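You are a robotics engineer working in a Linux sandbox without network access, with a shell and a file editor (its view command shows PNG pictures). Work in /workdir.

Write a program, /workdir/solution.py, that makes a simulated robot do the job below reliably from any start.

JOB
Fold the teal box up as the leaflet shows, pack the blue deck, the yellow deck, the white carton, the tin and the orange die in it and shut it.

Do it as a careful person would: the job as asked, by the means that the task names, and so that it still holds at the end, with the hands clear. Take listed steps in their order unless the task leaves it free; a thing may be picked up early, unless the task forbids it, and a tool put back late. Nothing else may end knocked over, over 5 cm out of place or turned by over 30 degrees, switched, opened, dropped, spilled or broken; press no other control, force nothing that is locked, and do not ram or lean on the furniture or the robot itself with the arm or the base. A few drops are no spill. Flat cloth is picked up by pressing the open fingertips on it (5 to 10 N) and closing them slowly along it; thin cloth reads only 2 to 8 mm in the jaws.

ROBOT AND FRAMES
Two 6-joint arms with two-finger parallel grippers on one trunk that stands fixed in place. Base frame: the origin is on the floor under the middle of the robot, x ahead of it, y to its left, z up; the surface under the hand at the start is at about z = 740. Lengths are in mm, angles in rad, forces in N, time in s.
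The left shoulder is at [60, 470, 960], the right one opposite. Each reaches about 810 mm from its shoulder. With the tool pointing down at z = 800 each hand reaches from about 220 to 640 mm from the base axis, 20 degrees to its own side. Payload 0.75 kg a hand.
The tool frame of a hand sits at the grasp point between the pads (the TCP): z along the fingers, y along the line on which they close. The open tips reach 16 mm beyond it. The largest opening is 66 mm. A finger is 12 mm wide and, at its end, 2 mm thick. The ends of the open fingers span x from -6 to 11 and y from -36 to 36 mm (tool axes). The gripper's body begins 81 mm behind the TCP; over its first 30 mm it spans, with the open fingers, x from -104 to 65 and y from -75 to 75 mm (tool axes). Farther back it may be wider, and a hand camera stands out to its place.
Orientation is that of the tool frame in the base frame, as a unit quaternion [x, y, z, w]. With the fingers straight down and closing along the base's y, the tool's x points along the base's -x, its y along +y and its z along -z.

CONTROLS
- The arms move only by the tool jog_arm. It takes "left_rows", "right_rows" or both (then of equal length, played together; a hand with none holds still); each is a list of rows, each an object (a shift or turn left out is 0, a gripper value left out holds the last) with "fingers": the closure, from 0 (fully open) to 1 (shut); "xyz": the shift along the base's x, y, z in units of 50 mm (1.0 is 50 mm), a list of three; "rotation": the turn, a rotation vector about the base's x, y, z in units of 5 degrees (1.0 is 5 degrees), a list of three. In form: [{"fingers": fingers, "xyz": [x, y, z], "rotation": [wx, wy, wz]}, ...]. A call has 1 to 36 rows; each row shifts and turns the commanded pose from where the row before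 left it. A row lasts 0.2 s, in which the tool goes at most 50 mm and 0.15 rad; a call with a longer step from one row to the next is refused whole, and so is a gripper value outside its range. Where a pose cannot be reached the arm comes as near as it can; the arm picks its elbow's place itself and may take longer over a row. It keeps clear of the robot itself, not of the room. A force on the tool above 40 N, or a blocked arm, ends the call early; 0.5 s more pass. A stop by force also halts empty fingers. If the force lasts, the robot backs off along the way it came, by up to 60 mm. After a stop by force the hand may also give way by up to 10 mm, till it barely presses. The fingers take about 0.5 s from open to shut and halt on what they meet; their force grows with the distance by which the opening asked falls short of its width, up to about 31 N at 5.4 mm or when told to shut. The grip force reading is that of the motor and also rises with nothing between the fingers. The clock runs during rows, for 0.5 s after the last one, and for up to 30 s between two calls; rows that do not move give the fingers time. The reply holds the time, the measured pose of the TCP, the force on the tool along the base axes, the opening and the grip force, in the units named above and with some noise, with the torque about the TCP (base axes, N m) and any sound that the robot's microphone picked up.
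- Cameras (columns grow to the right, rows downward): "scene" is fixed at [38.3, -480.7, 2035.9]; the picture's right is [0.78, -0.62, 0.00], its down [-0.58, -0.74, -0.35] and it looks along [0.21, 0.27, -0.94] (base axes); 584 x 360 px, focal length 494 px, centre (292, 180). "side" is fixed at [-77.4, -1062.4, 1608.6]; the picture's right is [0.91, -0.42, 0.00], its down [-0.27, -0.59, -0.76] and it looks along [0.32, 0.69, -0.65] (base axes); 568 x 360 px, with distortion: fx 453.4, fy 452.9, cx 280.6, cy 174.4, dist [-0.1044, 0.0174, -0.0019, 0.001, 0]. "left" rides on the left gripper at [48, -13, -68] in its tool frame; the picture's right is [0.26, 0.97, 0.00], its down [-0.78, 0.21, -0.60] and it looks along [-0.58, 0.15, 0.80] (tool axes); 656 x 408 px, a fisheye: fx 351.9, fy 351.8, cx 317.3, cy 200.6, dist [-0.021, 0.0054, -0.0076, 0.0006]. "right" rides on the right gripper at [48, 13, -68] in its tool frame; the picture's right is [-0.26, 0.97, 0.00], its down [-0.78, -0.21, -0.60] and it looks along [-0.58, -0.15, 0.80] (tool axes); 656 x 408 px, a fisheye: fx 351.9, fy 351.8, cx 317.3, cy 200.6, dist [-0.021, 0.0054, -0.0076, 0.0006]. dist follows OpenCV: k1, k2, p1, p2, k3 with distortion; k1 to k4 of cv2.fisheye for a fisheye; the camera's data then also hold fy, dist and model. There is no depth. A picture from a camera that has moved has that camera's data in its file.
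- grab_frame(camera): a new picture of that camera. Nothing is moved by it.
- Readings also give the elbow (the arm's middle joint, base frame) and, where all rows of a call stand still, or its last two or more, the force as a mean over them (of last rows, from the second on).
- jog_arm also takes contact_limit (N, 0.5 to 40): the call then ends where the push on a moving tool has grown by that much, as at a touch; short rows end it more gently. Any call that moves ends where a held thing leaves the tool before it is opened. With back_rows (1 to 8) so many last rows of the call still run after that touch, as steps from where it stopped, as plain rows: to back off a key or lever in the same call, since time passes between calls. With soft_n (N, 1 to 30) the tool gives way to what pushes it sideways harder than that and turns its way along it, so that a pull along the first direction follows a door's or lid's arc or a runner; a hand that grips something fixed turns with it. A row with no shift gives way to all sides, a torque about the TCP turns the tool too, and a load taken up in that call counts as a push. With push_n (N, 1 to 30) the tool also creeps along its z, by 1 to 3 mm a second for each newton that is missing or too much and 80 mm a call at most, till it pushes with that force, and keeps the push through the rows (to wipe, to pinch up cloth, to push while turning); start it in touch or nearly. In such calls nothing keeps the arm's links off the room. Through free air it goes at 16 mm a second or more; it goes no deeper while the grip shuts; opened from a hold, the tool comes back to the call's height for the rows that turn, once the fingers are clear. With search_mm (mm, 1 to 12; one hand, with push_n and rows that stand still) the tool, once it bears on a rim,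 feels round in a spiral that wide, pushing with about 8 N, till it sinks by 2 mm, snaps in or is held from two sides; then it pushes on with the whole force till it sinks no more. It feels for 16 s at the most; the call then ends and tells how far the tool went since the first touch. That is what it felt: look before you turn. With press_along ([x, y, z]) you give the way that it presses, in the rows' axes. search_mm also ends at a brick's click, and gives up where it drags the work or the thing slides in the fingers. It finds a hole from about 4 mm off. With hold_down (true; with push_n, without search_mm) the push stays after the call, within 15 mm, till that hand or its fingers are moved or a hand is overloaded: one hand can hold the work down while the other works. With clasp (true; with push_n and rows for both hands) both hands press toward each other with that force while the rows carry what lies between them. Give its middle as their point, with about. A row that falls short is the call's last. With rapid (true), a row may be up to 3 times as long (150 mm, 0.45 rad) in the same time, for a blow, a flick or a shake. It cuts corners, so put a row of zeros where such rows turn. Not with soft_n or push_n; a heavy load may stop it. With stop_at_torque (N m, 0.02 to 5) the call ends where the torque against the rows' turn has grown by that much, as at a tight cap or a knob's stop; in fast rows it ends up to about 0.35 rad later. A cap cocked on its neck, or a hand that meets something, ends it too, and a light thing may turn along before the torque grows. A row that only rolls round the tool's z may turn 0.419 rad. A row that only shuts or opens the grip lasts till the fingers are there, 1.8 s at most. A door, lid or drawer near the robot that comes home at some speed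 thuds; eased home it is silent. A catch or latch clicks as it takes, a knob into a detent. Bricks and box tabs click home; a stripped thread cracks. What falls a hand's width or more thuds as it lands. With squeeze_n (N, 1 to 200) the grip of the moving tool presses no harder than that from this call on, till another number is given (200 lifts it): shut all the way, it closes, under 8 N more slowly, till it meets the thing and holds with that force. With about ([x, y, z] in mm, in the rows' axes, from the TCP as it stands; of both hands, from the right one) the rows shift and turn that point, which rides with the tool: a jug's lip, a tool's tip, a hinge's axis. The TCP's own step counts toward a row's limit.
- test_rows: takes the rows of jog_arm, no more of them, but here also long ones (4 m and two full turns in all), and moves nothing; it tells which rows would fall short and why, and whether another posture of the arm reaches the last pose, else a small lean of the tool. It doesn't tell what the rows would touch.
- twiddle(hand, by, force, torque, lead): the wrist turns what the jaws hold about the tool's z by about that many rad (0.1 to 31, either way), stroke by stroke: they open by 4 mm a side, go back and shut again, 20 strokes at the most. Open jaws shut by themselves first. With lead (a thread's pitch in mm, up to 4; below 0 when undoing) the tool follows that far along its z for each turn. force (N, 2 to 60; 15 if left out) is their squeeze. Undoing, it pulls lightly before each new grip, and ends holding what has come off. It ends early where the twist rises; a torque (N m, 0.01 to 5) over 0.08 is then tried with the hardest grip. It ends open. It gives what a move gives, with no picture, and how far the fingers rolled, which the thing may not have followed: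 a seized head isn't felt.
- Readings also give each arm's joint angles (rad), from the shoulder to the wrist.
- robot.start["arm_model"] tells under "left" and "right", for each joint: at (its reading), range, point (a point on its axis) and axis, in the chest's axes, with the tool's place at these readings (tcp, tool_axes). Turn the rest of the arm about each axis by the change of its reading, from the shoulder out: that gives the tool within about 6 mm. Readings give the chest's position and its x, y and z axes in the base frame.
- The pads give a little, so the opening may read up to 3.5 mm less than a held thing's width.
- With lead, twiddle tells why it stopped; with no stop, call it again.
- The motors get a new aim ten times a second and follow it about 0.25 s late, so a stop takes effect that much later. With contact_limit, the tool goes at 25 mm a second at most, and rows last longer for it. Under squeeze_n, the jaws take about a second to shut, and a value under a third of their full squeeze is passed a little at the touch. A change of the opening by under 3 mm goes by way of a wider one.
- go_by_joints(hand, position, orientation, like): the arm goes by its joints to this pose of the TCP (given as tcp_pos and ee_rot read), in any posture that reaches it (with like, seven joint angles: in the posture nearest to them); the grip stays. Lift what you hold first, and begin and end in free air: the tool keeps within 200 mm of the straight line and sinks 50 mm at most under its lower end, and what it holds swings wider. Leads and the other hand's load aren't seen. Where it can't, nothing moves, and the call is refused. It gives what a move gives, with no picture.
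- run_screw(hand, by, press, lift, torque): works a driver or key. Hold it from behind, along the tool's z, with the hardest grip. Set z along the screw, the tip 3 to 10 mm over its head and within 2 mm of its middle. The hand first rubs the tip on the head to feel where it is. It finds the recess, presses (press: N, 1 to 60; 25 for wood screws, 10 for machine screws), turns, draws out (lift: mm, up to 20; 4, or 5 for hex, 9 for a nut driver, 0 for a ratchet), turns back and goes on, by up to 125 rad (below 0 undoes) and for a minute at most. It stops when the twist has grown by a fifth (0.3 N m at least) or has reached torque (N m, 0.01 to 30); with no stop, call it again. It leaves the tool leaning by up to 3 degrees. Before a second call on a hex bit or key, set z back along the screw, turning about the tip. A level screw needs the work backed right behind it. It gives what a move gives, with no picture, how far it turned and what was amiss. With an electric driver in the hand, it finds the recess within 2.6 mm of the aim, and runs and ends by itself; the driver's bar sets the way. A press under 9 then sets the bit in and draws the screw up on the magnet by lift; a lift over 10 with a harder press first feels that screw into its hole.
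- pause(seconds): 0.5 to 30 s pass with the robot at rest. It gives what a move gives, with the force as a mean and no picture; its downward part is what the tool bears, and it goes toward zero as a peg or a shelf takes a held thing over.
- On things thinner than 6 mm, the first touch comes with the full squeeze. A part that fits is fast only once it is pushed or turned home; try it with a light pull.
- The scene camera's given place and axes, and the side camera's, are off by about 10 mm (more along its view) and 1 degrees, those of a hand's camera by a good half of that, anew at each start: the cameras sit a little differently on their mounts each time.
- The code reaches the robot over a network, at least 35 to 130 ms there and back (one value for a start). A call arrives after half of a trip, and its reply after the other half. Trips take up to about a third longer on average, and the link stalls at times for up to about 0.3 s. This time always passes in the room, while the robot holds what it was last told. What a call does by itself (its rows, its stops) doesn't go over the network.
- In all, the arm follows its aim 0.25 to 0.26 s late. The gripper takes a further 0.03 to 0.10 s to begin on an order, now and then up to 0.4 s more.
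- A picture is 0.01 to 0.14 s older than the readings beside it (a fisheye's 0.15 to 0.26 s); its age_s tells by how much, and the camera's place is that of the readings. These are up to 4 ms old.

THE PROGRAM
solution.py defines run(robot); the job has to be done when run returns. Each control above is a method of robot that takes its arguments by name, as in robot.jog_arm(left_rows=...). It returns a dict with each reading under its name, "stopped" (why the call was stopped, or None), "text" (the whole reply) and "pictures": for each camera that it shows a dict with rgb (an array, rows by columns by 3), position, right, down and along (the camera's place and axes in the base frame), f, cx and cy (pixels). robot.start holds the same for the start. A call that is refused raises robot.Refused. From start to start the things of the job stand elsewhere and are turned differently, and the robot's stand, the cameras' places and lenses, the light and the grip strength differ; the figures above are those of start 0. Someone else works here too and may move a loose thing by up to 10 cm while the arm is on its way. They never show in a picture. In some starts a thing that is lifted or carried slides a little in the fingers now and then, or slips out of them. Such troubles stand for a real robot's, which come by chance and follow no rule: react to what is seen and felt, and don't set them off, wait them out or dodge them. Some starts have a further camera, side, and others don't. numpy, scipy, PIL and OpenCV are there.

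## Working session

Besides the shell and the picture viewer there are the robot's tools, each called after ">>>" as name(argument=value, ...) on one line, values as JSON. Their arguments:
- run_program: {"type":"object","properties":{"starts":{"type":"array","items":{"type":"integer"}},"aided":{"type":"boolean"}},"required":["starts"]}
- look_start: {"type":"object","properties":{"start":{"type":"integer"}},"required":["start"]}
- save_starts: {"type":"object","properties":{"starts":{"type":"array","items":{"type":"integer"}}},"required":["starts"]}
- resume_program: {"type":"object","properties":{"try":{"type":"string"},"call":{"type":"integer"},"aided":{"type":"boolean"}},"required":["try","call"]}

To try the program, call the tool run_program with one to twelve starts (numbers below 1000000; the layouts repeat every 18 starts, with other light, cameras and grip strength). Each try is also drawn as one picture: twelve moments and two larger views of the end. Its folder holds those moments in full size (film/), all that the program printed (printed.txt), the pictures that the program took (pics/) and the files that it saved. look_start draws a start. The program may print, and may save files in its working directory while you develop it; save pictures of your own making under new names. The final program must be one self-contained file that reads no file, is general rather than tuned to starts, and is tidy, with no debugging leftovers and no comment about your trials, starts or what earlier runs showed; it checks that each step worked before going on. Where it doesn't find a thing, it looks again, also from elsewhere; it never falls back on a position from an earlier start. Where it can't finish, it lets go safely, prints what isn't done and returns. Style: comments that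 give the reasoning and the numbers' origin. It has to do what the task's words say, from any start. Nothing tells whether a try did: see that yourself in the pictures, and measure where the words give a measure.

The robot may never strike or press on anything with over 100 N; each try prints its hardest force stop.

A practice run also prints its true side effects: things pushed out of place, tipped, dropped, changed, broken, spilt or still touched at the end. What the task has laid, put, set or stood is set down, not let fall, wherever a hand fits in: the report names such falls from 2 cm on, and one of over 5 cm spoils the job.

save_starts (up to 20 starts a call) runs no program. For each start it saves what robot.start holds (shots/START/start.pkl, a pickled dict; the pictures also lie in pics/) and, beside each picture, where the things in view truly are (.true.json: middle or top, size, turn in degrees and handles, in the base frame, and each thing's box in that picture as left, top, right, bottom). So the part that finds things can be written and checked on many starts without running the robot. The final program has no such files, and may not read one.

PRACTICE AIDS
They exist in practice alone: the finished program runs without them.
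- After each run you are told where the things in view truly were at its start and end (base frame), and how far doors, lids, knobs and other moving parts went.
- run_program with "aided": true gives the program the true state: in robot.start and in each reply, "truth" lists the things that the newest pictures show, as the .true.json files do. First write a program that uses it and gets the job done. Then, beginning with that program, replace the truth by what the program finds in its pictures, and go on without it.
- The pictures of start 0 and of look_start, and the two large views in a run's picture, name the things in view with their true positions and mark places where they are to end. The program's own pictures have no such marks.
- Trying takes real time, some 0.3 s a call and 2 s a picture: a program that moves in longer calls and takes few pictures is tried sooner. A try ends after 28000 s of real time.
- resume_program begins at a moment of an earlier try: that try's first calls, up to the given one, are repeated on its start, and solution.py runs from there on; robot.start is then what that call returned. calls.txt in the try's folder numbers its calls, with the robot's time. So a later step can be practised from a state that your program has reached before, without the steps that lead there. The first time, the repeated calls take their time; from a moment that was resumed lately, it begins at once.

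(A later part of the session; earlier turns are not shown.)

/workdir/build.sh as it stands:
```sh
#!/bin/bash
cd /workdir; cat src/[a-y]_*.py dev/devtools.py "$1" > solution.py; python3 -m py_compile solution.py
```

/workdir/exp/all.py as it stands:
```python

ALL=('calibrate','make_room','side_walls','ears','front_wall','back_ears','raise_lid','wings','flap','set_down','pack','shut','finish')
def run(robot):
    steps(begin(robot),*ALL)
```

```bash
cd /workdir; ls runs/072_start10 runs/072_start10/*/ | head -40; cat runs/072_start10/trace.txt | cut -c1-200; head -c 1500 runs/072_start10/calls.txt; echo ...; head -c 1500 runs/069_start10/calls.txt; head -30 runs/069_start10/trace.txt | cut -c1-160
```

```text
runs/072_start10:
calls.txt
film
film.png
log.pkl
pics
printed.txt
solution.py
trace.txt

runs/072_start10/film/:
00_0s.png
01_27s.png
02_52s.png
03_100s.png
04_136s.png
05_198s.png
06_253s.png
07_322s.png
08_406s.png
09_567s.png
10_703s.png
11_852s.png

runs/072_start10/pics/:
319_right.json
319_right.png
  !! 272  right hand out of reach, approached as far as the arm can: row 3 (row 3: joint 5 at its end (1 is at the shoulder); shor
RETRY the right arm can't reach [ 523. -302.  855.] 
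 RETRY the right arm can't reach [ 283. -293. 1272.] 
 RETRY the right arm can't reach [ 283. -293. 1272.] 
 FAILED the right arm can't reach [ 283. -293. 1272.]
1 5.9 s jog_arm
2 9.3 s jog_arm
3 9.3 s grab_frame
4 14.6 s jog_arm
5 14.6 s grab_frame
6 20.2 s jog_arm
7 20.2 s grab_frame
8 23.6 s jog_arm
9 23.7 s grab_frame
10 26.7 s jog_arm
11 26.7 s grab_frame
12 32.1 s jog_arm
13 36.3 s jog_arm
14 36.4 s grab_frame
15 41.5 s jog_arm
16 41.5 s grab_frame
17 44.1 s jog_arm
18 44.2 s grab_frame
19 46.8 s jog_arm
20 46.9 s grab_frame
21 52.1 s jog_arm
22 52.2 s grab_frame
23 55.8 s jog_arm
24 55.8 s grab_frame
25 56.8 s grab_frame
26 61.6 s jog_arm
27 61.6 s grab_frame
28 64.0 s jog_arm
29 65.3 s jog_arm
30 67.5 s jog_arm
31 72.5 s jog_arm
32 75.0 s jog_arm
33 78.7 s jog_arm
34 78.7 s grab_frame
35 83.2 s jog_arm
36 83.2 s grab_frame
37 86.0 s jog_arm
38 87.1 s jog_arm
39 90.9 s jog_arm
40 100.5 s jog_arm
41 106.5 s jog_arm
42 109.3 s jog_arm
43 111.9 s jog_arm
44 111.9 s grab_frame
45 115.6 s jog_arm
46 116.7 s jog_arm
47 121.2 s jog_arm
48 126.6 s jog_arm
49 129.4 s jog_arm
50 131.9 s jog_arm
51 132.0 s grab_frame
52 135.6 s jog_arm
53 136.8 s jog_arm
54 140.3 s jog_arm
55 151.1 s jog_arm
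56 171.5 s jog_arm
57 176.9 s jog_arm
58 179.0 s jog_arm
59 181.6 s jog_arm
60 181.6 s grab_frame
61 186.0 s jog_arm
62 187.1 s jog_arm
63 191.2 s jog_arm
64 197.8 s jog_arm
65 205.9 s jog_arm
66 211.3 s jog_arm
67 214.1 s jog_arm
68 216.7 s jog_arm
69 216.7 s grab_frame
70 220.4 s jog_arm
71 221.6 s jog_arm
72 225.4 s jog_arm
73 230.8 s jog_arm
74 233.5 s jog_arm
75 236.1 s jog_arm
76 236.1 s grab_frame
77 239.8 s jog_arm
78 241.0 s jog_arm
79 244.8 ...
1 5.9 s jog_arm
2 9.3 s jog_arm
3 9.3 s grab_frame
4 14.6 s jog_arm
5 14.6 s grab_frame
6 20.2 s jog_arm
7 20.3 s grab_frame
8 23.8 s jog_arm
9 23.9 s grab_frame
10 26.9 s jog_arm
11 26.9 s grab_frame
12 32.3 s jog_arm
13 36.6 s jog_arm
14 36.6 s grab_frame
15 41.7 s jog_arm
16 41.8 s grab_frame
17 44.4 s jog_arm
18 44.5 s grab_frame
19 47.1 s jog_arm
20 47.2 s grab_frame
21 52.4 s jog_arm
22 52.5 s grab_frame
23 56.1 s jog_arm
24 56.1 s grab_frame
25 57.1 s grab_frame
26 61.9 s jog_arm
27 62.0 s grab_frame
28 64.3 s jog_arm
29 65.7 s jog_arm
30 67.8 s jog_arm
31 72.8 s jog_arm
32 75.4 s jog_arm
33 79.0 s jog_arm
34 79.1 s grab_frame
35 83.6 s jog_arm
36 83.6 s grab_frame
37 86.3 s jog_arm
38 87.5 s jog_arm
39 91.5 s jog_arm
40 97.2 s jog_arm
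41 102.7 s jog_arm
42 105.3 s jog_arm
43 107.9 s jog_arm
44 107.9 s grab_frame
45 111.6 s jog_arm
46 112.7 s jog_arm
47 119.9 s jog_arm
48 125.3 s jog_arm
49 128.1 s jog_arm
50 130.7 s jog_arm
51 130.8 s grab_frame
52 134.4 s jog_arm
53 135.6 s jog_arm
54 139.3 s jog_arm
55 145.7 s jog_arm
56 160.0 s jog_arm
57 166.2 s jog_arm
58 168.2 s jog_arm
59 170.8 s jog_arm
60 170.8 s grab_frame
61 175.2 s jog_arm
62 176.3 s jog_arm
63 181.1 s jog_arm
64 186.2 s jog_arm
65 205.2 s jog_arm
66 210.7 s jog_arm
67 213.6 s jog_arm
68 216.2 s jog_arm
69 216.3 s grab_frame
70 220.0 s jog_arm
71 221.1 s jog_arm
72 224.9 s jog_arm
73 230.3 s jog_arm
74 233.2 s jog_arm
75 235.8 s jog_arm
76 235.8 s grab_frame
77 239.6 s jog_arm
78 240.7 s jog_arm
79 249.5 scal 9 1.8 scene 0.99 board [501. 160.] 64 <blue 0.87  e4,3,1 > <yell 0.84  e6,4,-3 > <whit 0.84  e5,4,-1 > <tin 0.78  e5,4,0 > <oran 0.68  e6,2,-6 > edge 286 ==
== make_room 25 t=56
[27r -2,-36,67 o66 SEE 0.93/1098 dz-1 e5,1,1 | 450,-134,8 ]
[34r -56,-43,256 o66 SEE 0.98/933 dz0 e6,-1,1 | 371,-174,10 ]
[36r 114,-13,72 o66 SEE 0.98/603 dz-0 e5,0,0 | 371,-174,10 ]
.16/3 .13/3 b2/0 [44r 119,-13,73 o66 SEE 1.00/530 dz-1 e5,3,1 | 370,-175,9 ]
.12/3 b3/0 [51r 119,-11,74 o66 SEE 1.00/520 dz-1 e5,3,1 | 369,-175,8 ]
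.15/6 .14/3 .9/2 b8/0 [60r 115,-10,72 o66 SEE 1.00/560 dz-1 e5,2,1 | 368,-176,7 ]
.15/2 .13/2 .10/3 b6/0 [69r 116,-11,73 o66 SEE 1.00/551 dz-0 e6,2,0 | 367,-176,7 ]
.12/4 b3/0 [76r 120,-11,73 o66 SEE 1.00/520 dz-1 e5,3,0 | 366,-176,6 ]
.11/5 b3/0 [83r 117,-10,73 o66 SEE 1.00/535 dz-0 e5,2,0 | 364,-177,5 ]
.12/4 b9/8 r40:-1/6 r49:-1/6 r53:-1/4 [96r 122,-11,73 o64 SEE 1.00/492 dz-1 e5,4,0 | 349,-179,4 s+=21 ]
meet-2 r50:0/5 r85:-8/0 [104r 109,-7,74 o66 SEE 1.00/568 dz0 e5,0,0 | 340,-180,3 s+=71 ]
g1.7 [112r -44,-44,253 o66 SEE 0.99/873 dz0 e7,-1,0 | 435,-178,-1 s+=82 ]
[114r -114,-11,71 o66 SEE 0.99/730 dz-1 e6,1,0 | 435,-178,-1 ]
.11/2 b11/6 r41:-1/4 r51:-0/6 r57:1/5 [127r -113,-11,75 o65 SEE 0.98/662 dz0 e4,1,1 | 447,-172,-1 s-=23 ]
meet-1 r55:1/6 r93:-9/0 [135r -103,-7,79 o66 SEE 1.00/715 dz-0 e5,2,1 | 453,-170,-1 s-=73 ]
g1.9 [144r -39,-47,255 o66 SEE 0.99/884 dz0 e6,-2,0 | 375,-176,-1 s-=82 ]
== side_walls 144 t=463
[150r 79,53,22 o2 F-1,0,0 | 386,-202,8 fe+=129 ]
[153r -21,3,252 o66 SEE 1.00/890 dz1 e6,0,1 | 388,-198,8 fe+=74 ]
[159r 80,-51,24 o2 F-4,-2,0 | 414,-175,-7 be+=125 ]
[162r -28,-96,255 o66 SEE 0.97/1002 dz-1 e5,0,1 | 415,-173,-7 be+=70 ]
[168r -77,-49,24 o2 F-1,-1,1 | 382,-142,14 be-=119 ]
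[171r -63,-91,260 o66 SEE 0.99/1179 dz-0 e7,0,1 | 380,-140,12 be-=64 ]
g1.8 g1.8 [177r -39,-51,252 o66 SEE 0.99/989 dz-0 e6,0,1 | 400,-175,-1 ]
[183r -80,56,21 o2 F1,2,-1 | 400,-182,-2 fe-=138 ]
[186r -67,-20,256 o66 SEE 0.98/1298 dz0 e6,0,1 | 401,-178,-3 fe-=81 ]
== ears 186 t=625
g2.0 g2.0 [192l -60,154,112 o66 SEE 0.97/1006 dz0 e4,1,0 s--5 be-+9 | 395,-167,-1 s-=88 be-=57 ]
```

View /workdir/runs/072_start10/film.png

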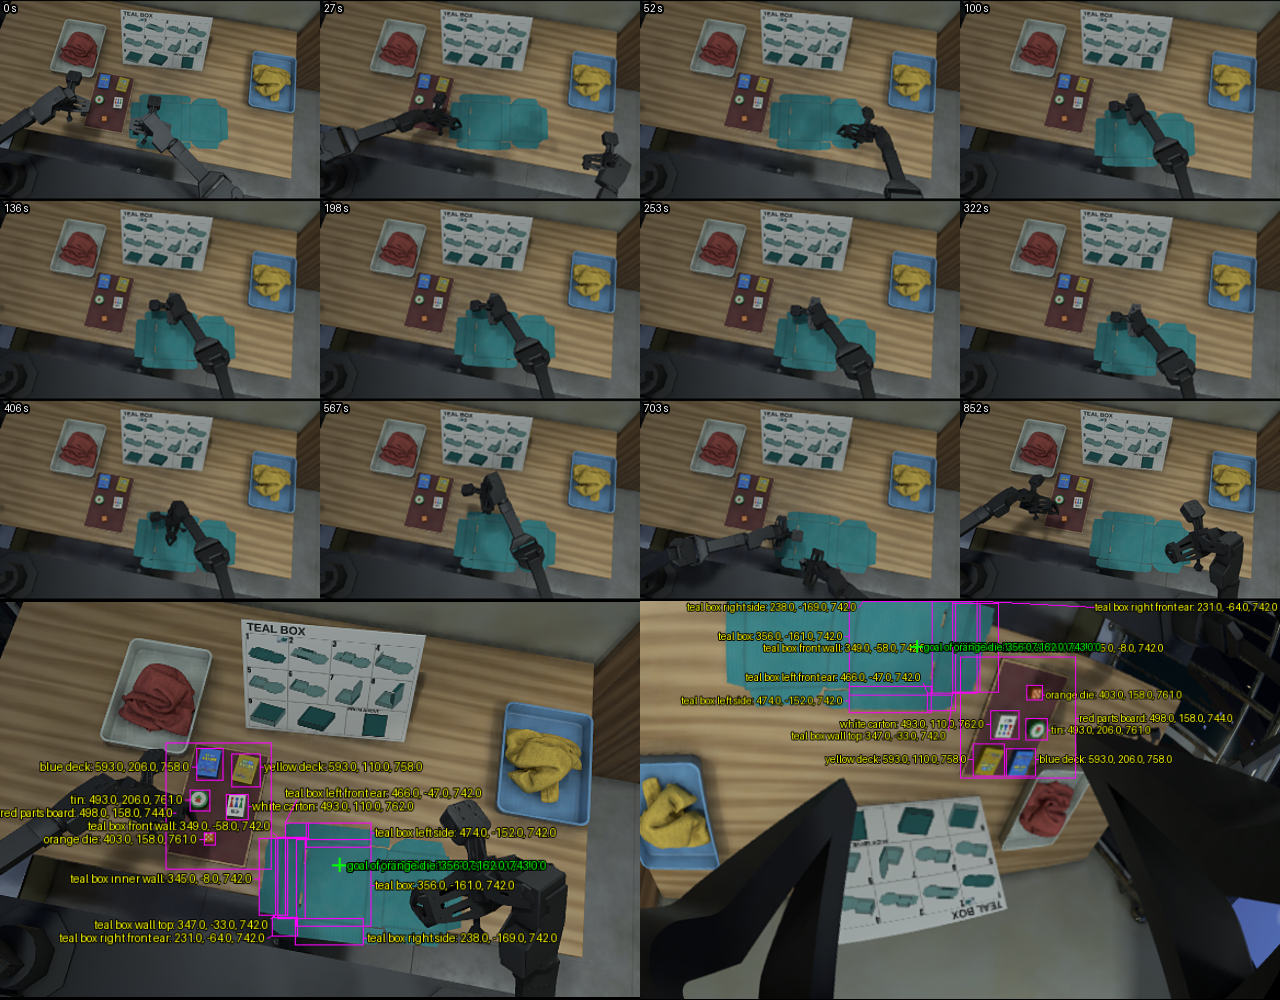

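```bash
cd /workdir; ./build.sh exp/all.py; cat > dev/sum.sh <<'EOF'
#!/bin/bash
for d in /workdir/runs/$1_*; do echo $(basename $d) $(grep -o "== [a-z_]* [0-9]* t=[0-9]*" $d/trace.txt | awk '{print substr($2,1,5) substr($4,2)}') $(grep -o "\(FAILED\|RETRY\).*" $d/trace.txt | cut -c1-80); done
EOF
chmod +x dev/sum.sh
```

```text
(no output)
```

>>> run_program(starts=[36,19,58,24,100,47,122,33,52,71,131,205], aided=true)

```text
start 36: the program ran to its end; ended at 1273 s after 453 calls; force stops 3, the hardest at 43 N; side effects: none; picture: runs/073_start36/film.png
truly, at the start (base frame, mm): teal box middle [360.0, -231.0, 741.0], turned -180.0 degrees; blue deck middle [529.0, 149.0, 758.0], turned -88.0 degrees; teal box inside top [360.0, -233.0, 743.0], turned -180.0 degrees; yellow deck middle [528.0, 53.0, 758.0], turned -95.0 degrees; white carton middle [428.0, 54.0, 762.0], turned -86.0 degrees; tin middle [429.0, 150.0, 761.0], turned -91.0 degrees; orange die middle [338.0, 103.0, 761.0], turned -77.0 degrees; red parts board middle [433.0, 102.0, 744.0], turned -91.0 degrees; teal box inner wall middle [360.0, -79.0, 741.0], turned to 0.0 degrees (shut 90.0, open 0.0); teal box front wall middle [360.0, -128.0, 741.0], turned to -0.0 degrees (shut 90.0, open 0.0); teal box wall top middle [360.0, -103.0, 741.0], turned to -0.0 degrees (shut 90.0, open 0.0); teal box back wall middle [360.0, -335.0, 741.0], turned to -0.0 degrees (shut 90.0, open 0.0); teal box right side middle [242.0, -231.0, 741.0], turned to 0.0 degrees (shut 90.0, open 0.0); teal box left side middle [478.0, -231.0, 741.0], turned to 0.0 degrees (shut 90.0, open 0.0); teal box right front ear middle [242.0, -126.0, 741.0], turned to -0.0 degrees (shut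 90.0, open 0.0); teal box left front ear middle [478.0, -126.0, 741.0], turned to -0.0 degrees (shut 90.0, open 0.0)
truly, at the end (base frame, mm): teal box middle [342.0, -83.0, 741.0], turned -180.0 degrees; blue deck middle [381.0, -119.0, 752.0], turned 179.0 degrees; teal box inside top [342.0, -85.0, 743.0], turned -180.0 degrees; yellow deck middle [310.0, -120.0, 752.0], turned 174.0 degrees; white carton middle [395.0, -51.0, 756.0], turned 178.0 degrees; tin middle [297.0, -49.0, 755.0], turned -125.0 degrees; orange die middle [349.0, -54.0, 755.0], turned -89.0 degrees
truly, parts that move: teal box inner wall turns from 90 (shut) to 0 (open) degrees: 0 at the start, 0 to 109 on the way, 97.8 at the end; teal box front wall turns from 90 (shut) to 0 (open) degrees: -0 at the start, -0 to 91.6 on the way, 89.4 at the end; teal box wall top turns from 90 (shut) to 0 (open) degrees: -0 at the start, -0 to 97.7 on the way, 81.1 at the end; teal box back wall turns from 90 (shut) to 0 (open) degrees: -0 at the start, -1.5 to 90.9 on the way, 87.1 at the end; teal box right side turns from 90 (shut) to 0 (open) degrees: 0 at the start, 0 to 139.1 on the way, 89.1 at the end; teal box left side turns from 90 (shut) to 0 (open) degrees: 0 at the start, 0 to 141.1 on the way, 88.8 at the end; teal box right front ear turns from 90 (shut) to 0 (open) degrees: -0 at the start, -9.2 to 137 on the way, 89.5 at the end; teal box left front ear turns from 90 (shut) to 0 (open) degrees: -0 at the start, -10.5 to 131.6 on the way, 89.5 at the end

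start 19: the program ran to its end; ended at 1200 s after 420 calls; force stops 0; side effects: none; picture: runs/073_start19/film.png
truly, at the start (base frame, mm): teal box middle [392.0, -216.0, 741.0], turned 156.0 degrees; blue deck middle [422.0, 70.0, 758.0], turned -176.0 degrees; teal box inside top [391.0, -218.0, 743.0], turned 156.0 degrees; yellow deck middle [326.0, 68.0, 758.0], turned 177.0 degrees; white carton middle [324.0, 168.0, 762.0], turned -174.0 degrees; tin middle [420.0, 170.0, 761.0], turned -179.0 degrees; orange die middle [370.0, 259.0, 761.0], turned -165.0 degrees; red parts board middle [372.0, 164.0, 744.0], turned -179.0 degrees; teal box right side middle [284.0, -168.0, 741.0], turned to 0.0 degrees (shut 90.0, open 0.0); teal box right front ear middle [327.0, -72.0, 741.0], turned to -0.0 degrees (shut 90.0, open 0.0); teal box front wall middle [434.0, -122.0, 741.0], turned to -0.0 degrees (shut 90.0, open 0.0); teal box wall top middle [444.0, -100.0, 741.0], turned to -0.0 degrees (shut 90.0, open 0.0); teal box inner wall middle [454.0, -77.0, 741.0], turned to 0.0 degrees (shut 90.0, open 0.0); teal box right back ear middle [242.0, -262.0, 741.0], turned to 0.0 degrees (shut 90.0, open 0.0); teal box back wall middle [349.0, -311.0, 741.0], turned to -0.0 degrees (shut 90.0, open 0.0); teal box left front ear middle [542.0, -169.0, 741.0], turned to -0.0 degrees (shut 90.0, open 0.0)
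truly, at the end (base frame, mm): teal box middle [350.0, -80.0, 741.0], turned -180.0 degrees; blue deck middle [386.0, -114.0, 752.0], turned 180.0 degrees; teal box inside top [350.0, -82.0, 743.0], turned -180.0 degrees; yellow deck middle [314.0, -114.0, 752.0], turned -180.0 degrees; white carton middle [403.0, -49.0, 756.0], turned 179.0 degrees; tin middle [305.0, -52.0, 755.0], turned 152.0 degrees; orange die middle [355.0, -56.0, 755.0], turned -180.0 degrees
truly, parts that move: teal box right side turns from 90 (shut) to 0 (open) degrees: 0 at the start, 0 to 139.1 on the way, 89.2 at the end; teal box right front ear turns from 90 (shut) to 0 (open) degrees: -0 at the start, -6.8 to 137.9 on the way, 89.5 at the end; teal box front wall turns from 90 (shut) to 0 (open) degrees: -0 at the start, -0 to 91.4 on the way, 89.4 at the end; teal box wall top turns from 90 (shut) to 0 (open) degrees: -0 at the start, -0 to 97.2 on the way, 80.1 at the end; teal box inner wall turns from 90 (shut) to 0 (open) degrees: 0 at the start, 0 to 109.2 on the way, 98.8 at the end; teal box right back ear turns from 90 (shut) to 0 (open) degrees: 0 at the start, -6.8 to 154.8 on the way, 90.3 at the end; teal box back wall turns from 90 (shut) to 0 (open) degrees: -0 at the start, -1.4 to 90.9 on the way, 88.3 at the end; teal box left front ear turns from 90 (shut) to 0 (open) degrees: -0 at the start, -9.7 to 133.1 on the way, 89.5 at the end

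start 58: the program ran to its end; ended at 1168 s after 408 calls; force stops 0; side effects: none; picture: runs/073_start58/film.png
truly, at the start (base frame, mm): teal box middle [440.0, -49.0, 741.0], turned -162.0 degrees; blue deck middle [593.0, 306.0, 758.0], turned -87.0 degrees; teal box inside top [441.0, -50.0, 743.0], turned -162.0 degrees; yellow deck middle [593.0, 210.0, 758.0], turned -94.0 degrees; white carton middle [493.0, 210.0, 762.0], turned -85.0 degrees; tin middle [493.0, 306.0, 761.0], turned -90.0 degrees; orange die middle [403.0, 258.0, 761.0], turned -76.0 degrees; teal box right front ear middle [296.0, 16.0, 741.0], turned to -0.0 degrees (shut 90.0, open 0.0); teal box right side middle [328.0, -84.0, 741.0], turned to 0.0 degrees (shut 90.0, open 0.0); teal box front wall middle [409.0, 50.0, 741.0], turned to -0.0 degrees (shut 90.0, open 0.0); teal box wall top middle [402.0, 74.0, 741.0], turned to -0.0 degrees (shut 90.0, open 0.0); teal box inner wall middle [394.0, 97.0, 741.0], turned to 0.0 degrees (shut 90.0, open 0.0); red parts board middle [498.0, 258.0, 744.0], turned -90.0 degrees; teal box right back ear middle [359.0, -182.0, 741.0], turned to 0.0 degrees (shut 90.0, open 0.0); teal box back wall middle [472.0, -147.0, 741.0], turned to -0.0 degrees (shut 90.0, open 0.0); teal box left front ear middle [521.0, 88.0, 741.0], turned to -0.0 degrees (shut 90.0, open 0.0)
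truly, at the end (base frame, mm): teal box middle [358.0, -52.0, 741.0], turned -179.0 degrees; blue deck middle [400.0, -91.0, 752.0], turned 178.0 degrees; teal box inside top [358.0, -54.0, 743.0], turned -179.0 degrees; yellow deck middle [324.0, -87.0, 752.0], turned 180.0 degrees; white carton middle [410.0, -23.0, 756.0], turned -177.0 degrees; tin middle [312.0, -24.0, 755.0], turned -119.0 degrees; orange die middle [361.0, -29.0, 755.0], turned -89.0 degrees
truly, parts that move: teal box right front ear turns from 90 (shut) to 0 (open) degrees: -0 at the start, -7.1 to 133.6 on the way, 89.5 at the end; teal box right side turns from 90 (shut) to 0 (open) degrees: 0 at the start, 0 to 139.5 on the way, 89 at the end; teal box front wall turns from 90 (shut) to 0 (open) degrees: -0 at the start, -0 to 91.5 on the way, 89.4 at the end; teal box wall top turns from 90 (shut) to 0 (open) degrees: -0 at the start, -0 to 97.5 on the way, 80.3 at the end; teal box inner wall turns from 90 (shut) to 0 (open) degrees: 0 at the start, 0 to 110.4 on the way, 98.6 at the end; teal box right back ear turns from 90 (shut) to 0 (open) degrees: 0 at the start, -7.4 to 155.4 on the way, 90 at the end; teal box back wall turns from 90 (shut) to 0 (open) degrees: -0 at the start, -1.3 to 90.7 on the way, 87.9 at the end; teal box left front ear turns from 90 (shut) to 0 (open) degrees: -0 at the start, -9 to 134 on the way, 89.5 at the end

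start 24: the program ran to its end; ended at 1116 s after 401 calls; force stops 1, the hardest at 40 N; side effects: none; picture: runs/073_start24/film.png
truly, at the start (base frame, mm): teal box middle [324.0, -101.0, 741.0], turned -179.0 degrees; blue deck middle [464.0, 252.0, 758.0], turned -83.0 degrees; teal box inside top [324.0, -103.0, 743.0], turned -179.0 degrees; yellow deck middle [470.0, 157.0, 758.0], turned -90.0 degrees; white carton middle [370.0, 150.0, 762.0], turned -81.0 degrees; tin middle [364.0, 246.0, 761.0], turned -86.0 degrees; orange die middle [277.0, 192.0, 761.0], turned -72.0 degrees; red t-shirt middle [590.0, 424.0, 776.0]; white wash tub middle [598.0, 428.0, 762.0], turned 90.0 degrees; teal box front wall middle [322.0, 2.0, 741.0], turned to -0.0 degrees (shut 90.0, open 0.0); teal box right side middle [206.0, -103.0, 741.0], turned to 0.0 degrees (shut 90.0, open 0.0); teal box wall top middle [322.0, 27.0, 741.0], turned to -0.0 degrees (shut 90.0, open 0.0); teal box right front ear middle [204.0, 2.0, 741.0], turned to -0.0 degrees (shut 90.0, open 0.0); teal box inner wall middle [322.0, 51.0, 741.0], turned to 0.0 degrees (shut 90.0, open 0.0); red parts board middle [372.0, 198.0, 744.0], turned -86.0 degrees; teal box back wall middle [325.0, -204.0, 741.0], turned to -0.0 degrees (shut 90.0, open 0.0)
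truly, at the end (base frame, mm): teal box middle [341.0, -56.0, 741.0], turned 179.0 degrees; blue deck middle [379.0, -94.0, 752.0], turned 178.0 degrees; teal box inside top [341.0, -58.0, 743.0], turned 179.0 degrees; yellow deck middle [310.0, -93.0, 752.0], turned 179.0 degrees; white carton middle [391.0, -28.0, 756.0], turned 179.0 degrees; tin middle [293.0, -27.0, 755.0], turned -118.0 degrees; orange die middle [344.0, -34.0, 755.0], turned -90.0 degrees; yellow t-shirt middle [606.0, -593.0, 776.0]; blue wash tub middle [598.0, -598.0, 762.0], turned 93.0 degrees; red t-shirt middle [590.0, 424.0, 776.0]; white wash tub middle [598.0, 428.0, 762.0], turned 90.0 degrees
truly, parts that move: teal box front wall turns from 90 (shut) to 0 (open) degrees: -0 at the start, -0 to 91.6 on the way, 89.4 at the end; teal box right side turns from 90 (shut) to 0 (open) degrees: 0 at the start, 0 to 138.7 on the way, 89.1 at the end; teal box wall top turns from 90 (shut) to 0 (open) degrees: -0 at the start, -0 to 96.9 on the way, 81.2 at the end; teal box right front ear turns from 90 (shut) to 0 (open) degrees: -0 at the start, -6 to 138.5 on the way, 89.5 at the end; teal box inner wall turns from 90 (shut) to 0 (open) degrees: 0 at the start, 0 to 109.6 on the way, 97.7 at the end; teal box back wall turns from 90 (shut) to 0 (open) degrees: -0 at the start, -1.8 to 90.8 on the way, 87.3 at the end; teal box lid flap turns from 90 (shut) to 0 (open) degrees: 0 at the start, -10.9 to 109.2 on the way, 86.8 at the end; teal box lid turns from 90 (shut) to 0 (open) degrees: 0 at the start, -4.2 to 92.7 on the way, 92.7 at the end

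start 100: the program ran to its end; ended at 1136 s after 412 calls; force stops 0; side effects: none; picture: runs/073_start100/film.png
truly, at the start (base frame, mm): teal box middle [450.0, -134.0, 741.0], turned -172.0 degrees; blue deck middle [593.0, 206.0, 758.0], turned -87.0 degrees; teal box inside top [451.0, -136.0, 743.0], turned -172.0 degrees; yellow deck middle [593.0, 110.0, 758.0], turned -94.0 degrees; white carton middle [493.0, 110.0, 762.0], turned -85.0 degrees; tin middle [493.0, 206.0, 761.0], turned -90.0 degrees; orange die middle [403.0, 158.0, 761.0], turned -76.0 degrees; teal box right front ear middle [318.0, -47.0, 741.0], turned to -0.0 degrees (shut 90.0, open 0.0); teal box right side middle [333.0, -151.0, 741.0], turned to 0.0 degrees (shut 90.0, open 0.0); teal box front wall middle [435.0, -32.0, 741.0], turned to -0.0 degrees (shut 90.0, open 0.0); teal box wall top middle [432.0, -7.0, 741.0], turned to -0.0 degrees (shut 90.0, open 0.0); teal box inner wall middle [428.0, 17.0, 741.0], turned to 0.0 degrees (shut 90.0, open 0.0); teal box right back ear middle [349.0, -253.0, 741.0], turned to 0.0 degrees (shut 90.0, open 0.0); red parts board middle [498.0, 158.0, 744.0], turned -90.0 degrees; teal box back wall middle [465.0, -236.0, 741.0], turned to -0.0 degrees (shut 90.0, open 0.0); teal box left front ear middle [552.0, -13.0, 741.0], turned to -0.0 degrees (shut 90.0, open 0.0)
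truly, at the end (base frame, mm): teal box middle [340.0, -64.0, 741.0], turned 179.0 degrees; blue deck middle [379.0, -101.0, 752.0], turned 179.0 degrees; teal box inside top [340.0, -66.0, 743.0], turned 179.0 degrees; yellow deck middle [307.0, -102.0, 752.0], turned 179.0 degrees; white carton middle [391.0, -34.0, 756.0], turned 179.0 degrees; tin middle [294.0, -39.0, 755.0], turned -119.0 degrees; orange die middle [343.0, -41.0, 755.0], turned -92.0 degrees
truly, parts that move: teal box right front ear turns from 90 (shut) to 0 (open) degrees: -0 at the start, -10.2 to 135.9 on the way, 89.5 at the end; teal box right side turns from 90 (shut) to 0 (open) degrees: 0 at the start, 0 to 139.5 on the way, 89 at the end; teal box front wall turns from 90 (shut) to 0 (open) degrees: -0 at the start, -0 to 91.2 on the way, 89.4 at the end; teal box wall top turns from 90 (shut) to 0 (open) degrees: -0 at the start, -0.1 to 97.1 on the way, 81.5 at the end; teal box inner wall turns from 90 (shut) to 0 (open) degrees: 0 at the start, 0 to 108.7 on the way, 97.5 at the end; teal box right back ear turns from 90 (shut) to 0 (open) degrees: 0 at the start, -10.2 to 151.9 on the way, 89.8 at the end; teal box back wall turns from 90 (shut) to 0 (open) degrees: -0 at the start, -1.2 to 90.7 on the way, 90.1 at the end; teal box left front ear turns from 90 (shut) to 0 (open) degrees: -0 at the start, -7.4 to 126.8 on the way, 89.5 at the end

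start 47: the program ran to its end; ended at 1147 s after 405 calls; force stops 0; side effects: none; picture: runs/073_start47/film.png
truly, at the start (base frame, mm): teal box middle [341.0, -189.0, 741.0], turned -150.0 degrees; blue deck middle [486.0, 197.0, 758.0], turned -88.0 degrees; teal box inside top [342.0, -191.0, 743.0], turned -150.0 degrees; yellow deck middle [484.0, 101.0, 758.0], turned -95.0 degrees; white carton middle [384.0, 103.0, 762.0], turned -86.0 degrees; tin middle [386.0, 199.0, 761.0], turned -91.0 degrees; orange die middle [295.0, 152.0, 761.0], turned -77.0 degrees; teal box front wall middle [289.0, -100.0, 741.0], turned to -0.0 degrees (shut 90.0, open 0.0); teal box wall top middle [276.0, -78.0, 741.0], turned to -0.0 degrees (shut 90.0, open 0.0); teal box inner wall middle [264.0, -57.0, 741.0], turned to 0.0 degrees (shut 90.0, open 0.0); teal box left side middle [443.0, -130.0, 741.0], turned to 0.0 degrees (shut 90.0, open 0.0); teal box left front ear middle [390.0, -39.0, 741.0], turned to -0.0 degrees (shut 90.0, open 0.0); teal box right side middle [239.0, -249.0, 741.0], turned to 0.0 degrees (shut 90.0, open 0.0); teal box right front ear middle [186.0, -158.0, 741.0], turned to -0.0 degrees (shut 90.0, open 0.0); red parts board middle [390.0, 151.0, 744.0], turned -91.0 degrees; teal box back wall middle [393.0, -278.0, 741.0], turned to -0.0 degrees (shut 90.0, open 0.0)
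truly, at the end (base frame, mm): teal box middle [345.0, -54.0, 741.0], turned 180.0 degrees; blue deck middle [385.0, -94.0, 752.0], turned 180.0 degrees; teal box inside top [345.0, -56.0, 743.0], turned 180.0 degrees; yellow deck middle [314.0, -92.0, 752.0], turned 180.0 degrees; white carton middle [395.0, -22.0, 756.0], turned 180.0 degrees; tin middle [299.0, -26.0, 755.0], turned -121.0 degrees; orange die middle [347.0, -30.0, 755.0], turned -90.0 degrees; yellow t-shirt middle [656.0, -634.0, 776.0]; blue wash tub middle [648.0, -638.0, 762.0], turned 90.0 degrees
truly, parts that move: teal box front wall turns from 90 (shut) to 0 (open) degrees: -0 at the start, -0 to 91.6 on the way, 89.3 at the end; teal box wall top turns from 90 (shut) to 0 (open) degrees: -0 at the start, -0.1 to 97.9 on the way, 82.5 at the end; teal box inner wall turns from 90 (shut) to 0 (open) degrees: 0 at the start, 0 to 109.4 on the way, 96.5 at the end; teal box left side turns from 90 (shut) to 0 (open) degrees: 0 at the start, 0 to 140.8 on the way, 89.1 at the end; teal box left front ear turns from 90 (shut) to 0 (open) degrees: -0 at the start, -9.9 to 132 on the way, 89.5 at the end; teal box right side turns from 90 (shut) to 0 (open) degrees: 0 at the start, 0 to 139.4 on the way, 89.1 at the end; teal box right front ear turns from 90 (shut) to 0 (open) degrees: -0 at the start, -7.9 to 137.5 on the way, 89.5 at the end; teal box back wall turns from 90 (shut) to 0 (open) degrees: -0 at the start, -1.3 to 90.7 on the way, 89.2 at the end

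start 122: the program ran to its end; ended at 1116 s after 404 calls; force stops 1, the hardest at 40 N; side effects: none; picture: runs/073_start122/film.png
truly, at the start (base frame, mm): teal box middle [361.0, -93.0, 741.0], turned 158.0 degrees; blue deck middle [500.0, 298.0, 758.0], turned -88.0 degrees; teal box inside top [360.0, -94.0, 743.0], turned 158.0 degrees; yellow deck middle [498.0, 202.0, 758.0], turned -95.0 degrees; white carton middle [398.0, 205.0, 762.0], turned -86.0 degrees; tin middle [400.0, 301.0, 761.0], turned -91.0 degrees; orange die middle [309.0, 255.0, 761.0], turned -77.0 degrees; teal box right front ear middle [291.0, 49.0, 741.0], turned to -0.0 degrees (shut 90.0, open 0.0); teal box right side middle [251.0, -49.0, 741.0], turned to 0.0 degrees (shut 90.0, open 0.0); teal box front wall middle [399.0, 3.0, 741.0], turned to -0.0 degrees (shut 90.0, open 0.0); teal box wall top middle [409.0, 26.0, 741.0], turned to -0.0 degrees (shut 90.0, open 0.0); teal box inner wall middle [418.0, 49.0, 741.0], turned to 0.0 degrees (shut 90.0, open 0.0); teal box right back ear middle [213.0, -144.0, 741.0], turned to 0.0 degrees (shut 90.0, open 0.0); teal box back wall middle [322.0, -188.0, 741.0], turned to -0.0 degrees (shut 90.0, open 0.0); teal box left front ear middle [510.0, -39.0, 741.0], turned to -0.0 degrees (shut 90.0, open 0.0); teal box left side middle [470.0, -137.0, 741.0], turned to 0.0 degrees (shut 90.0, open 0.0)
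truly, at the end (base frame, mm): teal box middle [346.0, -64.0, 741.0], turned -180.0 degrees; blue deck middle [385.0, -103.0, 752.0], turned -179.0 degrees; teal box inside top [346.0, -65.0, 743.0], turned -180.0 degrees; yellow deck middle [315.0, -100.0, 752.0], turned 178.0 degrees; white carton middle [396.0, -30.0, 756.0], turned 180.0 degrees; tin middle [303.0, -37.0, 755.0], turned -121.0 degrees; red t-shirt middle [640.0, 474.0, 776.0]; red parts board middle [404.0, 252.0, 744.0], turned -91.0 degrees; white wash tub middle [648.0, 478.0, 762.0], turned 90.0 degrees; yellow t-shirt middle [679.0, -537.0, 776.0]; blue wash tub middle [674.0, -540.0, 762.0], turned 85.0 degrees
truly, parts that move: teal box right front ear turns from 90 (shut) to 0 (open) degrees: -0 at the start, -7.5 to 138.6 on the way, 89.5 at the end; teal box right side turns from 90 (shut) to 0 (open) degrees: 0 at the start, 0 to 139.7 on the way, 89.4 at the end; teal box front wall turns from 90 (shut) to 0 (open) degrees: -0 at the start, -0 to 91.5 on the way, 89.4 at the end; teal box wall top turns from 90 (shut) to 0 (open) degrees: -0 at the start, -0 to 97.3 on the way, 80.4 at the end; teal box inner wall turns from 90 (shut) to 0 (open) degrees: 0 at the start, 0 to 110.1 on the way, 98.5 at the end; teal box right back ear turns from 90 (shut) to 0 (open) degrees: 0 at the start, -7.8 to 152.2 on the way, 89.5 at the end; teal box back wall turns from 90 (shut) to 0 (open) degrees: -0 at the start, -1.6 to 90.7 on the way, 87.2 at the end; teal box left front ear turns from 90 (shut) to 0 (open) degrees: -0 at the start, -8.2 to 133 on the way, 89.5 at the end

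start 33: the program ran to its end; ended at 1090 s after 384 calls; force stops 1, the hardest at 40 N; side effects: none; picture: runs/073_start33/film.png
truly, at the start (base frame, mm): teal box middle [357.0, -189.0, 741.0], turned 145.0 degrees; blue deck middle [301.0, 286.0, 758.0], turned 4.0 degrees; teal box inside top [356.0, -190.0, 743.0], turned 145.0 degrees; yellow deck middle [397.0, 288.0, 758.0], turned -3.0 degrees; white carton middle [399.0, 188.0, 762.0], turned 6.0 degrees; tin middle [303.0, 186.0, 761.0], turned 1.0 degrees; orange die middle [353.0, 97.0, 761.0], turned 15.0 degrees; red parts board middle [351.0, 192.0, 744.0], turned 1.0 degrees; teal box right side middle [259.0, -122.0, 741.0], turned to 0.0 degrees (shut 90.0, open 0.0); teal box right front ear middle [319.0, -35.0, 741.0], turned to 0.0 degrees (shut 90.0, open 0.0); teal box front wall middle [415.0, -103.0, 741.0], turned to -0.0 degrees (shut 90.0, open 0.0); teal box right back ear middle [201.0, -206.0, 741.0], turned to 0.0 degrees (shut 90.0, open 0.0); red t-shirt middle [640.0, 374.0, 776.0]; teal box wall top middle [429.0, -83.0, 741.0], turned to -0.0 degrees (shut 90.0, open 0.0); teal box inner wall middle [443.0, -63.0, 741.0], turned to 0.0 degrees (shut 90.0, open 0.0); teal box back wall middle [298.0, -274.0, 741.0], turned to -0.0 degrees (shut 90.0, open 0.0)
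truly, at the end (base frame, mm): teal box middle [349.0, -58.0, 741.0], turned -179.0 degrees; blue deck middle [388.0, -98.0, 752.0], turned 1.0 degrees; teal box inside top [349.0, -60.0, 743.0], turned -179.0 degrees; yellow deck middle [313.0, -98.0, 752.0], turned 1.0 degrees; white carton middle [400.0, -22.0, 756.0], turned 2.0 degrees; tin middle [304.0, -30.0, 755.0], turned -27.0 degrees; orange die middle [353.0, -34.0, 755.0], turned -1.0 degrees; yellow t-shirt middle [656.0, -634.0, 776.0]; blue wash tub middle [648.0, -638.0, 762.0], turned 90.0 degrees
truly, parts that move: teal box right side turns from 90 (shut) to 0 (open) degrees: 0 at the start, 0 to 139.2 on the way, 89.3 at the end; teal box right front ear turns from 90 (shut) to 0 (open) degrees: 0 at the start, -6.7 to 136.7 on the way, 89.5 at the end; teal box front wall turns from 90 (shut) to 0 (open) degrees: -0 at the start, -0 to 91.5 on the way, 89.4 at the end; teal box right back ear turns from 90 (shut) to 0 (open) degrees: 0 at the start, -6.9 to 155.5 on the way, 89.3 at the end; teal box wall top turns from 90 (shut) to 0 (open) degrees: -0 at the start, -0 to 97.8 on the way, 81.4 at the end; teal box inner wall turns from 90 (shut) to 0 (open) degrees: 0 at the start, 0 to 108.3 on the way, 97.6 at the end; teal box back wall turns from 90 (shut) to 0 (open) degrees: -0 at the start, -1.5 to 90.6 on the way, 87.2 at the end; teal box left lid wing turns from 90 (shut) to 0 (open) degrees: 0 at the start, -0.7 to 159.9 on the way, 90.8 at the end

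start 52: the program ran to its end; ended at 1246 s after 424 calls; force stops 0; side effects: none; picture: runs/073_start52/film.png
truly, at the start (base frame, mm): teal box middle [492.0, -249.0, 741.0], turned -160.0 degrees; blue deck middle [593.0, 156.0, 758.0], turned -87.0 degrees; teal box inside top [493.0, -251.0, 743.0], turned -160.0 degrees; yellow deck middle [593.0, 60.0, 758.0], turned -94.0 degrees; white carton middle [493.0, 60.0, 762.0], turned -85.0 degrees; tin middle [493.0, 156.0, 761.0], turned -90.0 degrees; orange die middle [403.0, 108.0, 761.0], turned -76.0 degrees; red parts board middle [498.0, 108.0, 744.0], turned -90.0 degrees; teal box right front ear middle [345.0, -191.0, 741.0], turned to -0.0 degrees (shut 90.0, open 0.0); teal box inner wall middle [440.0, -106.0, 741.0], turned to 0.0 degrees (shut 90.0, open 0.0); teal box wall top middle [449.0, -129.0, 741.0], turned to -0.0 degrees (shut 90.0, open 0.0); teal box front wall middle [457.0, -152.0, 741.0], turned to -0.0 degrees (shut 90.0, open 0.0); teal box right side middle [381.0, -290.0, 741.0], turned to 0.0 degrees (shut 90.0, open 0.0); teal box left front ear middle [567.0, -110.0, 741.0], turned to -0.0 degrees (shut 90.0, open 0.0); teal box right back ear middle [416.0, -386.0, 741.0], turned to 0.0 degrees (shut 90.0, open 0.0); teal box left side middle [603.0, -209.0, 741.0], turned to 0.0 degrees (shut 90.0, open 0.0)
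truly, at the end (base frame, mm): teal box middle [347.0, -89.0, 741.0], turned 178.0 degrees; blue deck middle [386.0, -130.0, 752.0], turned 179.0 degrees; teal box inside top [347.0, -91.0, 743.0], turned 178.0 degrees; yellow deck middle [314.0, -128.0, 752.0], turned 176.0 degrees; white carton middle [400.0, -59.0, 756.0], turned 177.0 degrees; tin middle [303.0, -59.0, 755.0], turned -120.0 degrees; orange die middle [352.0, -60.0, 755.0], turned -93.0 degrees
truly, parts that move: teal box right front ear turns from 90 (shut) to 0 (open) degrees: -0 at the start, -7 to 137.1 on the way, 89.5 at the end; teal box inner wall turns from 90 (shut) to 0 (open) degrees: 0 at the start, 0 to 109.5 on the way, 96.9 at the end; teal box wall top turns from 90 (shut) to 0 (open) degrees: -0 at the start, -0.1 to 97.2 on the way, 82 at the end; teal box front wall turns from 90 (shut) to 0 (open) degrees: -0 at the start, -0 to 91.6 on the way, 89.4 at the end; teal box right side turns from 90 (shut) to 0 (open) degrees: 0 at the start, 0 to 139.4 on the way, 89.2 at the end; teal box left front ear turns from 90 (shut) to 0 (open) degrees: -0 at the start, -8.9 to 130.4 on the way, 89.5 at the end; teal box right back ear turns from 90 (shut) to 0 (open) degrees: 0 at the start, -7.3 to 155.6 on the way, 89.3 at the end; teal box left side turns from 90 (shut) to 0 (open) degrees: 0 at the start, 0 to 140.4 on the way, 89.1 at the end

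start 71: the program ran to its end; ended at 1122 s after 400 calls; force stops 0; side effects: none; picture: runs/073_start71/film.png
truly, at the start (base frame, mm): teal box middle [326.0, -163.0, 741.0], turned 176.0 degrees; blue deck middle [493.0, 206.0, 758.0], turned -87.0 degrees; teal box inside top [326.0, -165.0, 743.0], turned 176.0 degrees; yellow deck middle [493.0, 110.0, 758.0], turned -94.0 degrees; white carton middle [393.0, 110.0, 762.0], turned -85.0 degrees; tin middle [393.0, 206.0, 761.0], turned -90.0 degrees; orange die middle [303.0, 158.0, 761.0], turned -76.0 degrees; teal box front wall middle [333.0, -60.0, 741.0], turned to -0.0 degrees (shut 90.0, open 0.0); teal box wall top middle [335.0, -36.0, 741.0], turned to -0.0 degrees (shut 90.0, open 0.0); teal box inner wall middle [337.0, -11.0, 741.0], turned to 0.0 degrees (shut 90.0, open 0.0); teal box left front ear middle [451.0, -67.0, 741.0], turned to -0.0 degrees (shut 90.0, open 0.0); teal box right front ear middle [216.0, -50.0, 741.0], turned to -0.0 degrees (shut 90.0, open 0.0); teal box left side middle [444.0, -172.0, 741.0], turned to 0.0 degrees (shut 90.0, open 0.0); teal box right side middle [208.0, -155.0, 741.0], turned to 0.0 degrees (shut 90.0, open 0.0); teal box back wall middle [318.0, -266.0, 741.0], turned to -0.0 degrees (shut 90.0, open 0.0); red parts board middle [398.0, 158.0, 744.0], turned -90.0 degrees
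truly, at the end (base frame, mm): teal box middle [342.0, -62.0, 741.0], turned -179.0 degrees; blue deck middle [380.0, -99.0, 752.0], turned -179.0 degrees; teal box inside top [342.0, -64.0, 743.0], turned -179.0 degrees; yellow deck middle [311.0, -97.0, 752.0], turned -178.0 degrees; white carton middle [394.0, -25.0, 756.0], turned -180.0 degrees; tin middle [297.0, -35.0, 755.0], turned -119.0 degrees; orange die middle [348.0, -39.0, 755.0], turned -89.0 degrees; yellow t-shirt middle [656.0, -634.0, 776.0]; blue wash tub middle [648.0, -638.0, 762.0], turned 90.0 degrees
truly, parts that move: teal box front wall turns from 90 (shut) to 0 (open) degrees: -0 at the start, -0 to 91.6 on the way, 89.4 at the end; teal box wall top turns from 90 (shut) to 0 (open) degrees: -0 at the start, -0.1 to 97.2 on the way, 80.7 at the end; teal box inner wall turns from 90 (shut) to 0 (open) degrees: 0 at the start, 0 to 108.7 on the way, 98.3 at the end; teal box left front ear turns from 90 (shut) to 0 (open) degrees: -0 at the start, -7.7 to 136.7 on the way, 89.5 at the end; teal box right front ear turns from 90 (shut) to 0 (open) degrees: -0 at the start, -5 to 138.8 on the way, 89.5 at the end; teal box left side turns from 90 (shut) to 0 (open) degrees: 0 at the start, 0 to 139.6 on the way, 89.3 at the end; teal box right side turns from 90 (shut) to 0 (open) degrees: 0 at the start, 0 to 138 on the way, 89.3 at the end; teal box back wall turns from 90 (shut) to 0 (open) degrees: -0 at the start, -1.1 to 90.8 on the way, 87.5 at the end

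start 131: the program ran to its end; ended at 1349 s after 476 calls; force stops 3, the hardest at 41 N; side effects: goods board was pushed out of place; picture: runs/073_start131/film.png
truly, at the start (base frame, mm): teal box middle [368.0, -314.0, 741.0], turned -178.0 degrees; blue deck middle [468.0, -48.0, 758.0], turned -175.0 degrees; teal box inside top [368.0, -316.0, 743.0], turned -178.0 degrees; yellow deck middle [372.0, -52.0, 758.0], turned 178.0 degrees; white carton middle [368.0, 48.0, 762.0], turned -173.0 degrees; tin middle [464.0, 52.0, 761.0], turned -178.0 degrees; orange die middle [412.0, 140.0, 761.0], turned -164.0 degrees; teal box front wall middle [364.0, -211.0, 741.0], turned to -0.0 degrees (shut 90.0, open 0.0); teal box wall top middle [363.0, -186.0, 741.0], turned to -0.0 degrees (shut 90.0, open 0.0); teal box inner wall middle [362.0, -162.0, 741.0], turned to 0.0 degrees (shut 90.0, open 0.0); teal box right front ear middle [246.0, -214.0, 741.0], turned to -0.0 degrees (shut 90.0, open 0.0); teal box right side middle [250.0, -319.0, 741.0], turned to 0.0 degrees (shut 90.0, open 0.0); teal box left front ear middle [482.0, -204.0, 741.0], turned to -0.0 degrees (shut 90.0, open 0.0); teal box left side middle [486.0, -309.0, 741.0], turned to 0.0 degrees (shut 90.0, open 0.0); red parts board middle [416.0, 45.0, 744.0], turned -178.0 degrees; teal box back wall middle [372.0, -417.0, 741.0], turned to -0.0 degrees (shut 90.0, open 0.0)
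truly, at the end (base frame, mm): teal box middle [368.0, -132.0, 741.0], turned -174.0 degrees; blue deck middle [407.0, -153.0, 752.0], turned -166.0 degrees; teal box inside top [368.0, -133.0, 743.0], turned -174.0 degrees; yellow deck middle [335.0, -160.0, 752.0], turned 178.0 degrees; white carton middle [412.0, -83.0, 756.0], turned -175.0 degrees; tin middle [319.0, -99.0, 755.0], turned 151.0 degrees; orange die middle [367.0, -111.0, 755.0], turned -175.0 degrees; teal box lid flap middle [373.0, -186.0, 937.0], turned to -8.5 degrees (shut 90.0, open 0.0); teal box lid middle [376.0, -214.0, 848.0], turned to 56.0 degrees (shut 90.0, open 0.0); teal box right lid wing middle [281.0, -206.0, 846.0], turned to 85.4 degrees (shut 90.0, open 0.0); red parts board middle [416.0, 140.0, 744.0], turned 178.0 degrees; teal box left lid wing middle [467.0, -188.0, 846.0], turned to 85.5 degrees (shut 90.0, open 0.0); teal box wall top middle [360.0, -53.0, 785.0], turned to 84.6 degrees (shut 90.0, open 0.0); teal box back wall middle [377.0, -226.0, 759.0], turned to 53.0 degrees (shut 90.0, open 0.0); teal box front wall middle [360.0, -50.0, 763.0], turned to 89.3 degrees (shut 90.0, open 0.0); teal box inner wall middle [360.0, -57.0, 764.0], turned to 94.4 degrees (shut 90.0, open 0.0)
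truly, parts that move: teal box front wall turns from 90 (shut) to 0 (open) degrees: -0 at the start, -0 to 91.5 on the way, 89.3 at the end; teal box wall top turns from 90 (shut) to 0 (open) degrees: -0 at the start, -0 to 96.8 on the way, 84.6 at the end; teal box inner wall turns from 90 (shut) to 0 (open) degrees: 0 at the start, 0 to 109.6 on the way, 94.4 at the end; teal box right front ear turns from 90 (shut) to 0 (open) degrees: -0 at the start, -7.6 to 138.4 on the way, 89.5 at the end; teal box right side turns from 90 (shut) to 0 (open) degrees: 0 at the start, 0 to 139.8 on the way, 88.9 at the end; teal box left front ear turns from 90 (shut) to 0 (open) degrees: -0 at the start, -10.4 to 121.7 on the way, 89.5 at the end; teal box left side turns from 90 (shut) to 0 (open) degrees: 0 at the start, 0 to 141.1 on the way, 88.9 at the end; teal box back wall turns from 90 (shut) to 0 (open) degrees: -0 at the start, -1.2 to 90.8 on the way, 53 at the end
FAILED shut the left hand can't reach its work

start 205: the program ran to its end; ended at 1214 s after 421 calls; force stops 1, the hardest at 40 N; side effects: none; picture: runs/073_start205/film.png
truly, at the start (base frame, mm): teal box middle [459.0, -159.0, 741.0], turned -173.0 degrees; blue deck middle [505.0, 202.0, 758.0], turned -86.0 degrees; teal box inside top [459.0, -161.0, 743.0], turned -173.0 degrees; yellow deck middle [507.0, 106.0, 758.0], turned -93.0 degrees; white carton middle [407.0, 105.0, 762.0], turned -84.0 degrees; tin middle [405.0, 201.0, 761.0], turned -89.0 degrees; orange die middle [316.0, 152.0, 761.0], turned -75.0 degrees; teal box right front ear middle [330.0, -68.0, 741.0], turned to -0.0 degrees (shut 90.0, open 0.0); teal box right side middle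 [342.0, -173.0, 741.0], turned to 0.0 degrees (shut 90.0, open 0.0); red parts board middle [411.0, 153.0, 744.0], turned -89.0 degrees; teal box front wall middle [447.0, -56.0, 741.0], turned to -0.0 degrees (shut 90.0, open 0.0); teal box wall top middle [444.0, -32.0, 741.0], turned to -0.0 degrees (shut 90.0, open 0.0); teal box inner wall middle [441.0, -7.0, 741.0], turned to 0.0 degrees (shut 90.0, open 0.0); teal box right back ear middle [354.0, -274.0, 741.0], turned to 0.0 degrees (shut 90.0, open 0.0); teal box back wall middle [471.0, -261.0, 741.0], turned to -0.0 degrees (shut 90.0, open 0.0); teal box left front ear middle [564.0, -41.0, 741.0], turned to -0.0 degrees (shut 90.0, open 0.0)
truly, at the end (base frame, mm): teal box middle [350.0, -50.0, 741.0], turned -179.0 degrees; blue deck middle [391.0, -89.0, 752.0], turned -180.0 degrees; teal box inside top [350.0, -52.0, 743.0], turned -179.0 degrees; yellow deck middle [319.0, -89.0, 752.0], turned -180.0 degrees; white carton middle [403.0, -18.0, 756.0], turned 180.0 degrees; tin middle [305.0, -25.0, 755.0], turned -118.0 degrees; orange die middle [355.0, -30.0, 755.0], turned -88.0 degrees; yellow t-shirt middle [656.0, -634.0, 776.0]; blue wash tub middle [648.0, -638.0, 762.0], turned 90.0 degrees
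truly, parts that move: teal box right front ear turns from 90 (shut) to 0 (open) degrees: -0 at the start, -8.5 to 135.9 on the way, 89.5 at the end; teal box right side turns from 90 (shut) to 0 (open) degrees: 0 at the start, 0 to 140.2 on the way, 89 at the end; teal box front wall turns from 90 (shut) to 0 (open) degrees: -0 at the start, -0 to 91.3 on the way, 89.4 at the end; teal box wall top turns from 90 (shut) to 0 (open) degrees: -0 at the start, -0 to 97.1 on the way, 80.4 at the end; teal box inner wall turns from 90 (shut) to 0 (open) degrees: 0 at the start, 0 to 110.3 on the way, 98.5 at the end; teal box right back ear turns from 90 (shut) to 0 (open) degrees: 0 at the start, -8.8 to 157.1 on the way, 89.5 at the end; teal box back wall turns from 90 (shut) to 0 (open) degrees: -0 at the start, -1 to 90.7 on the way, 89.9 at the end; teal box left front ear turns from 90 (shut) to 0 (open) degrees: -0 at the start, -9.4 to 125.1 on the way, 89.5 at the end
```

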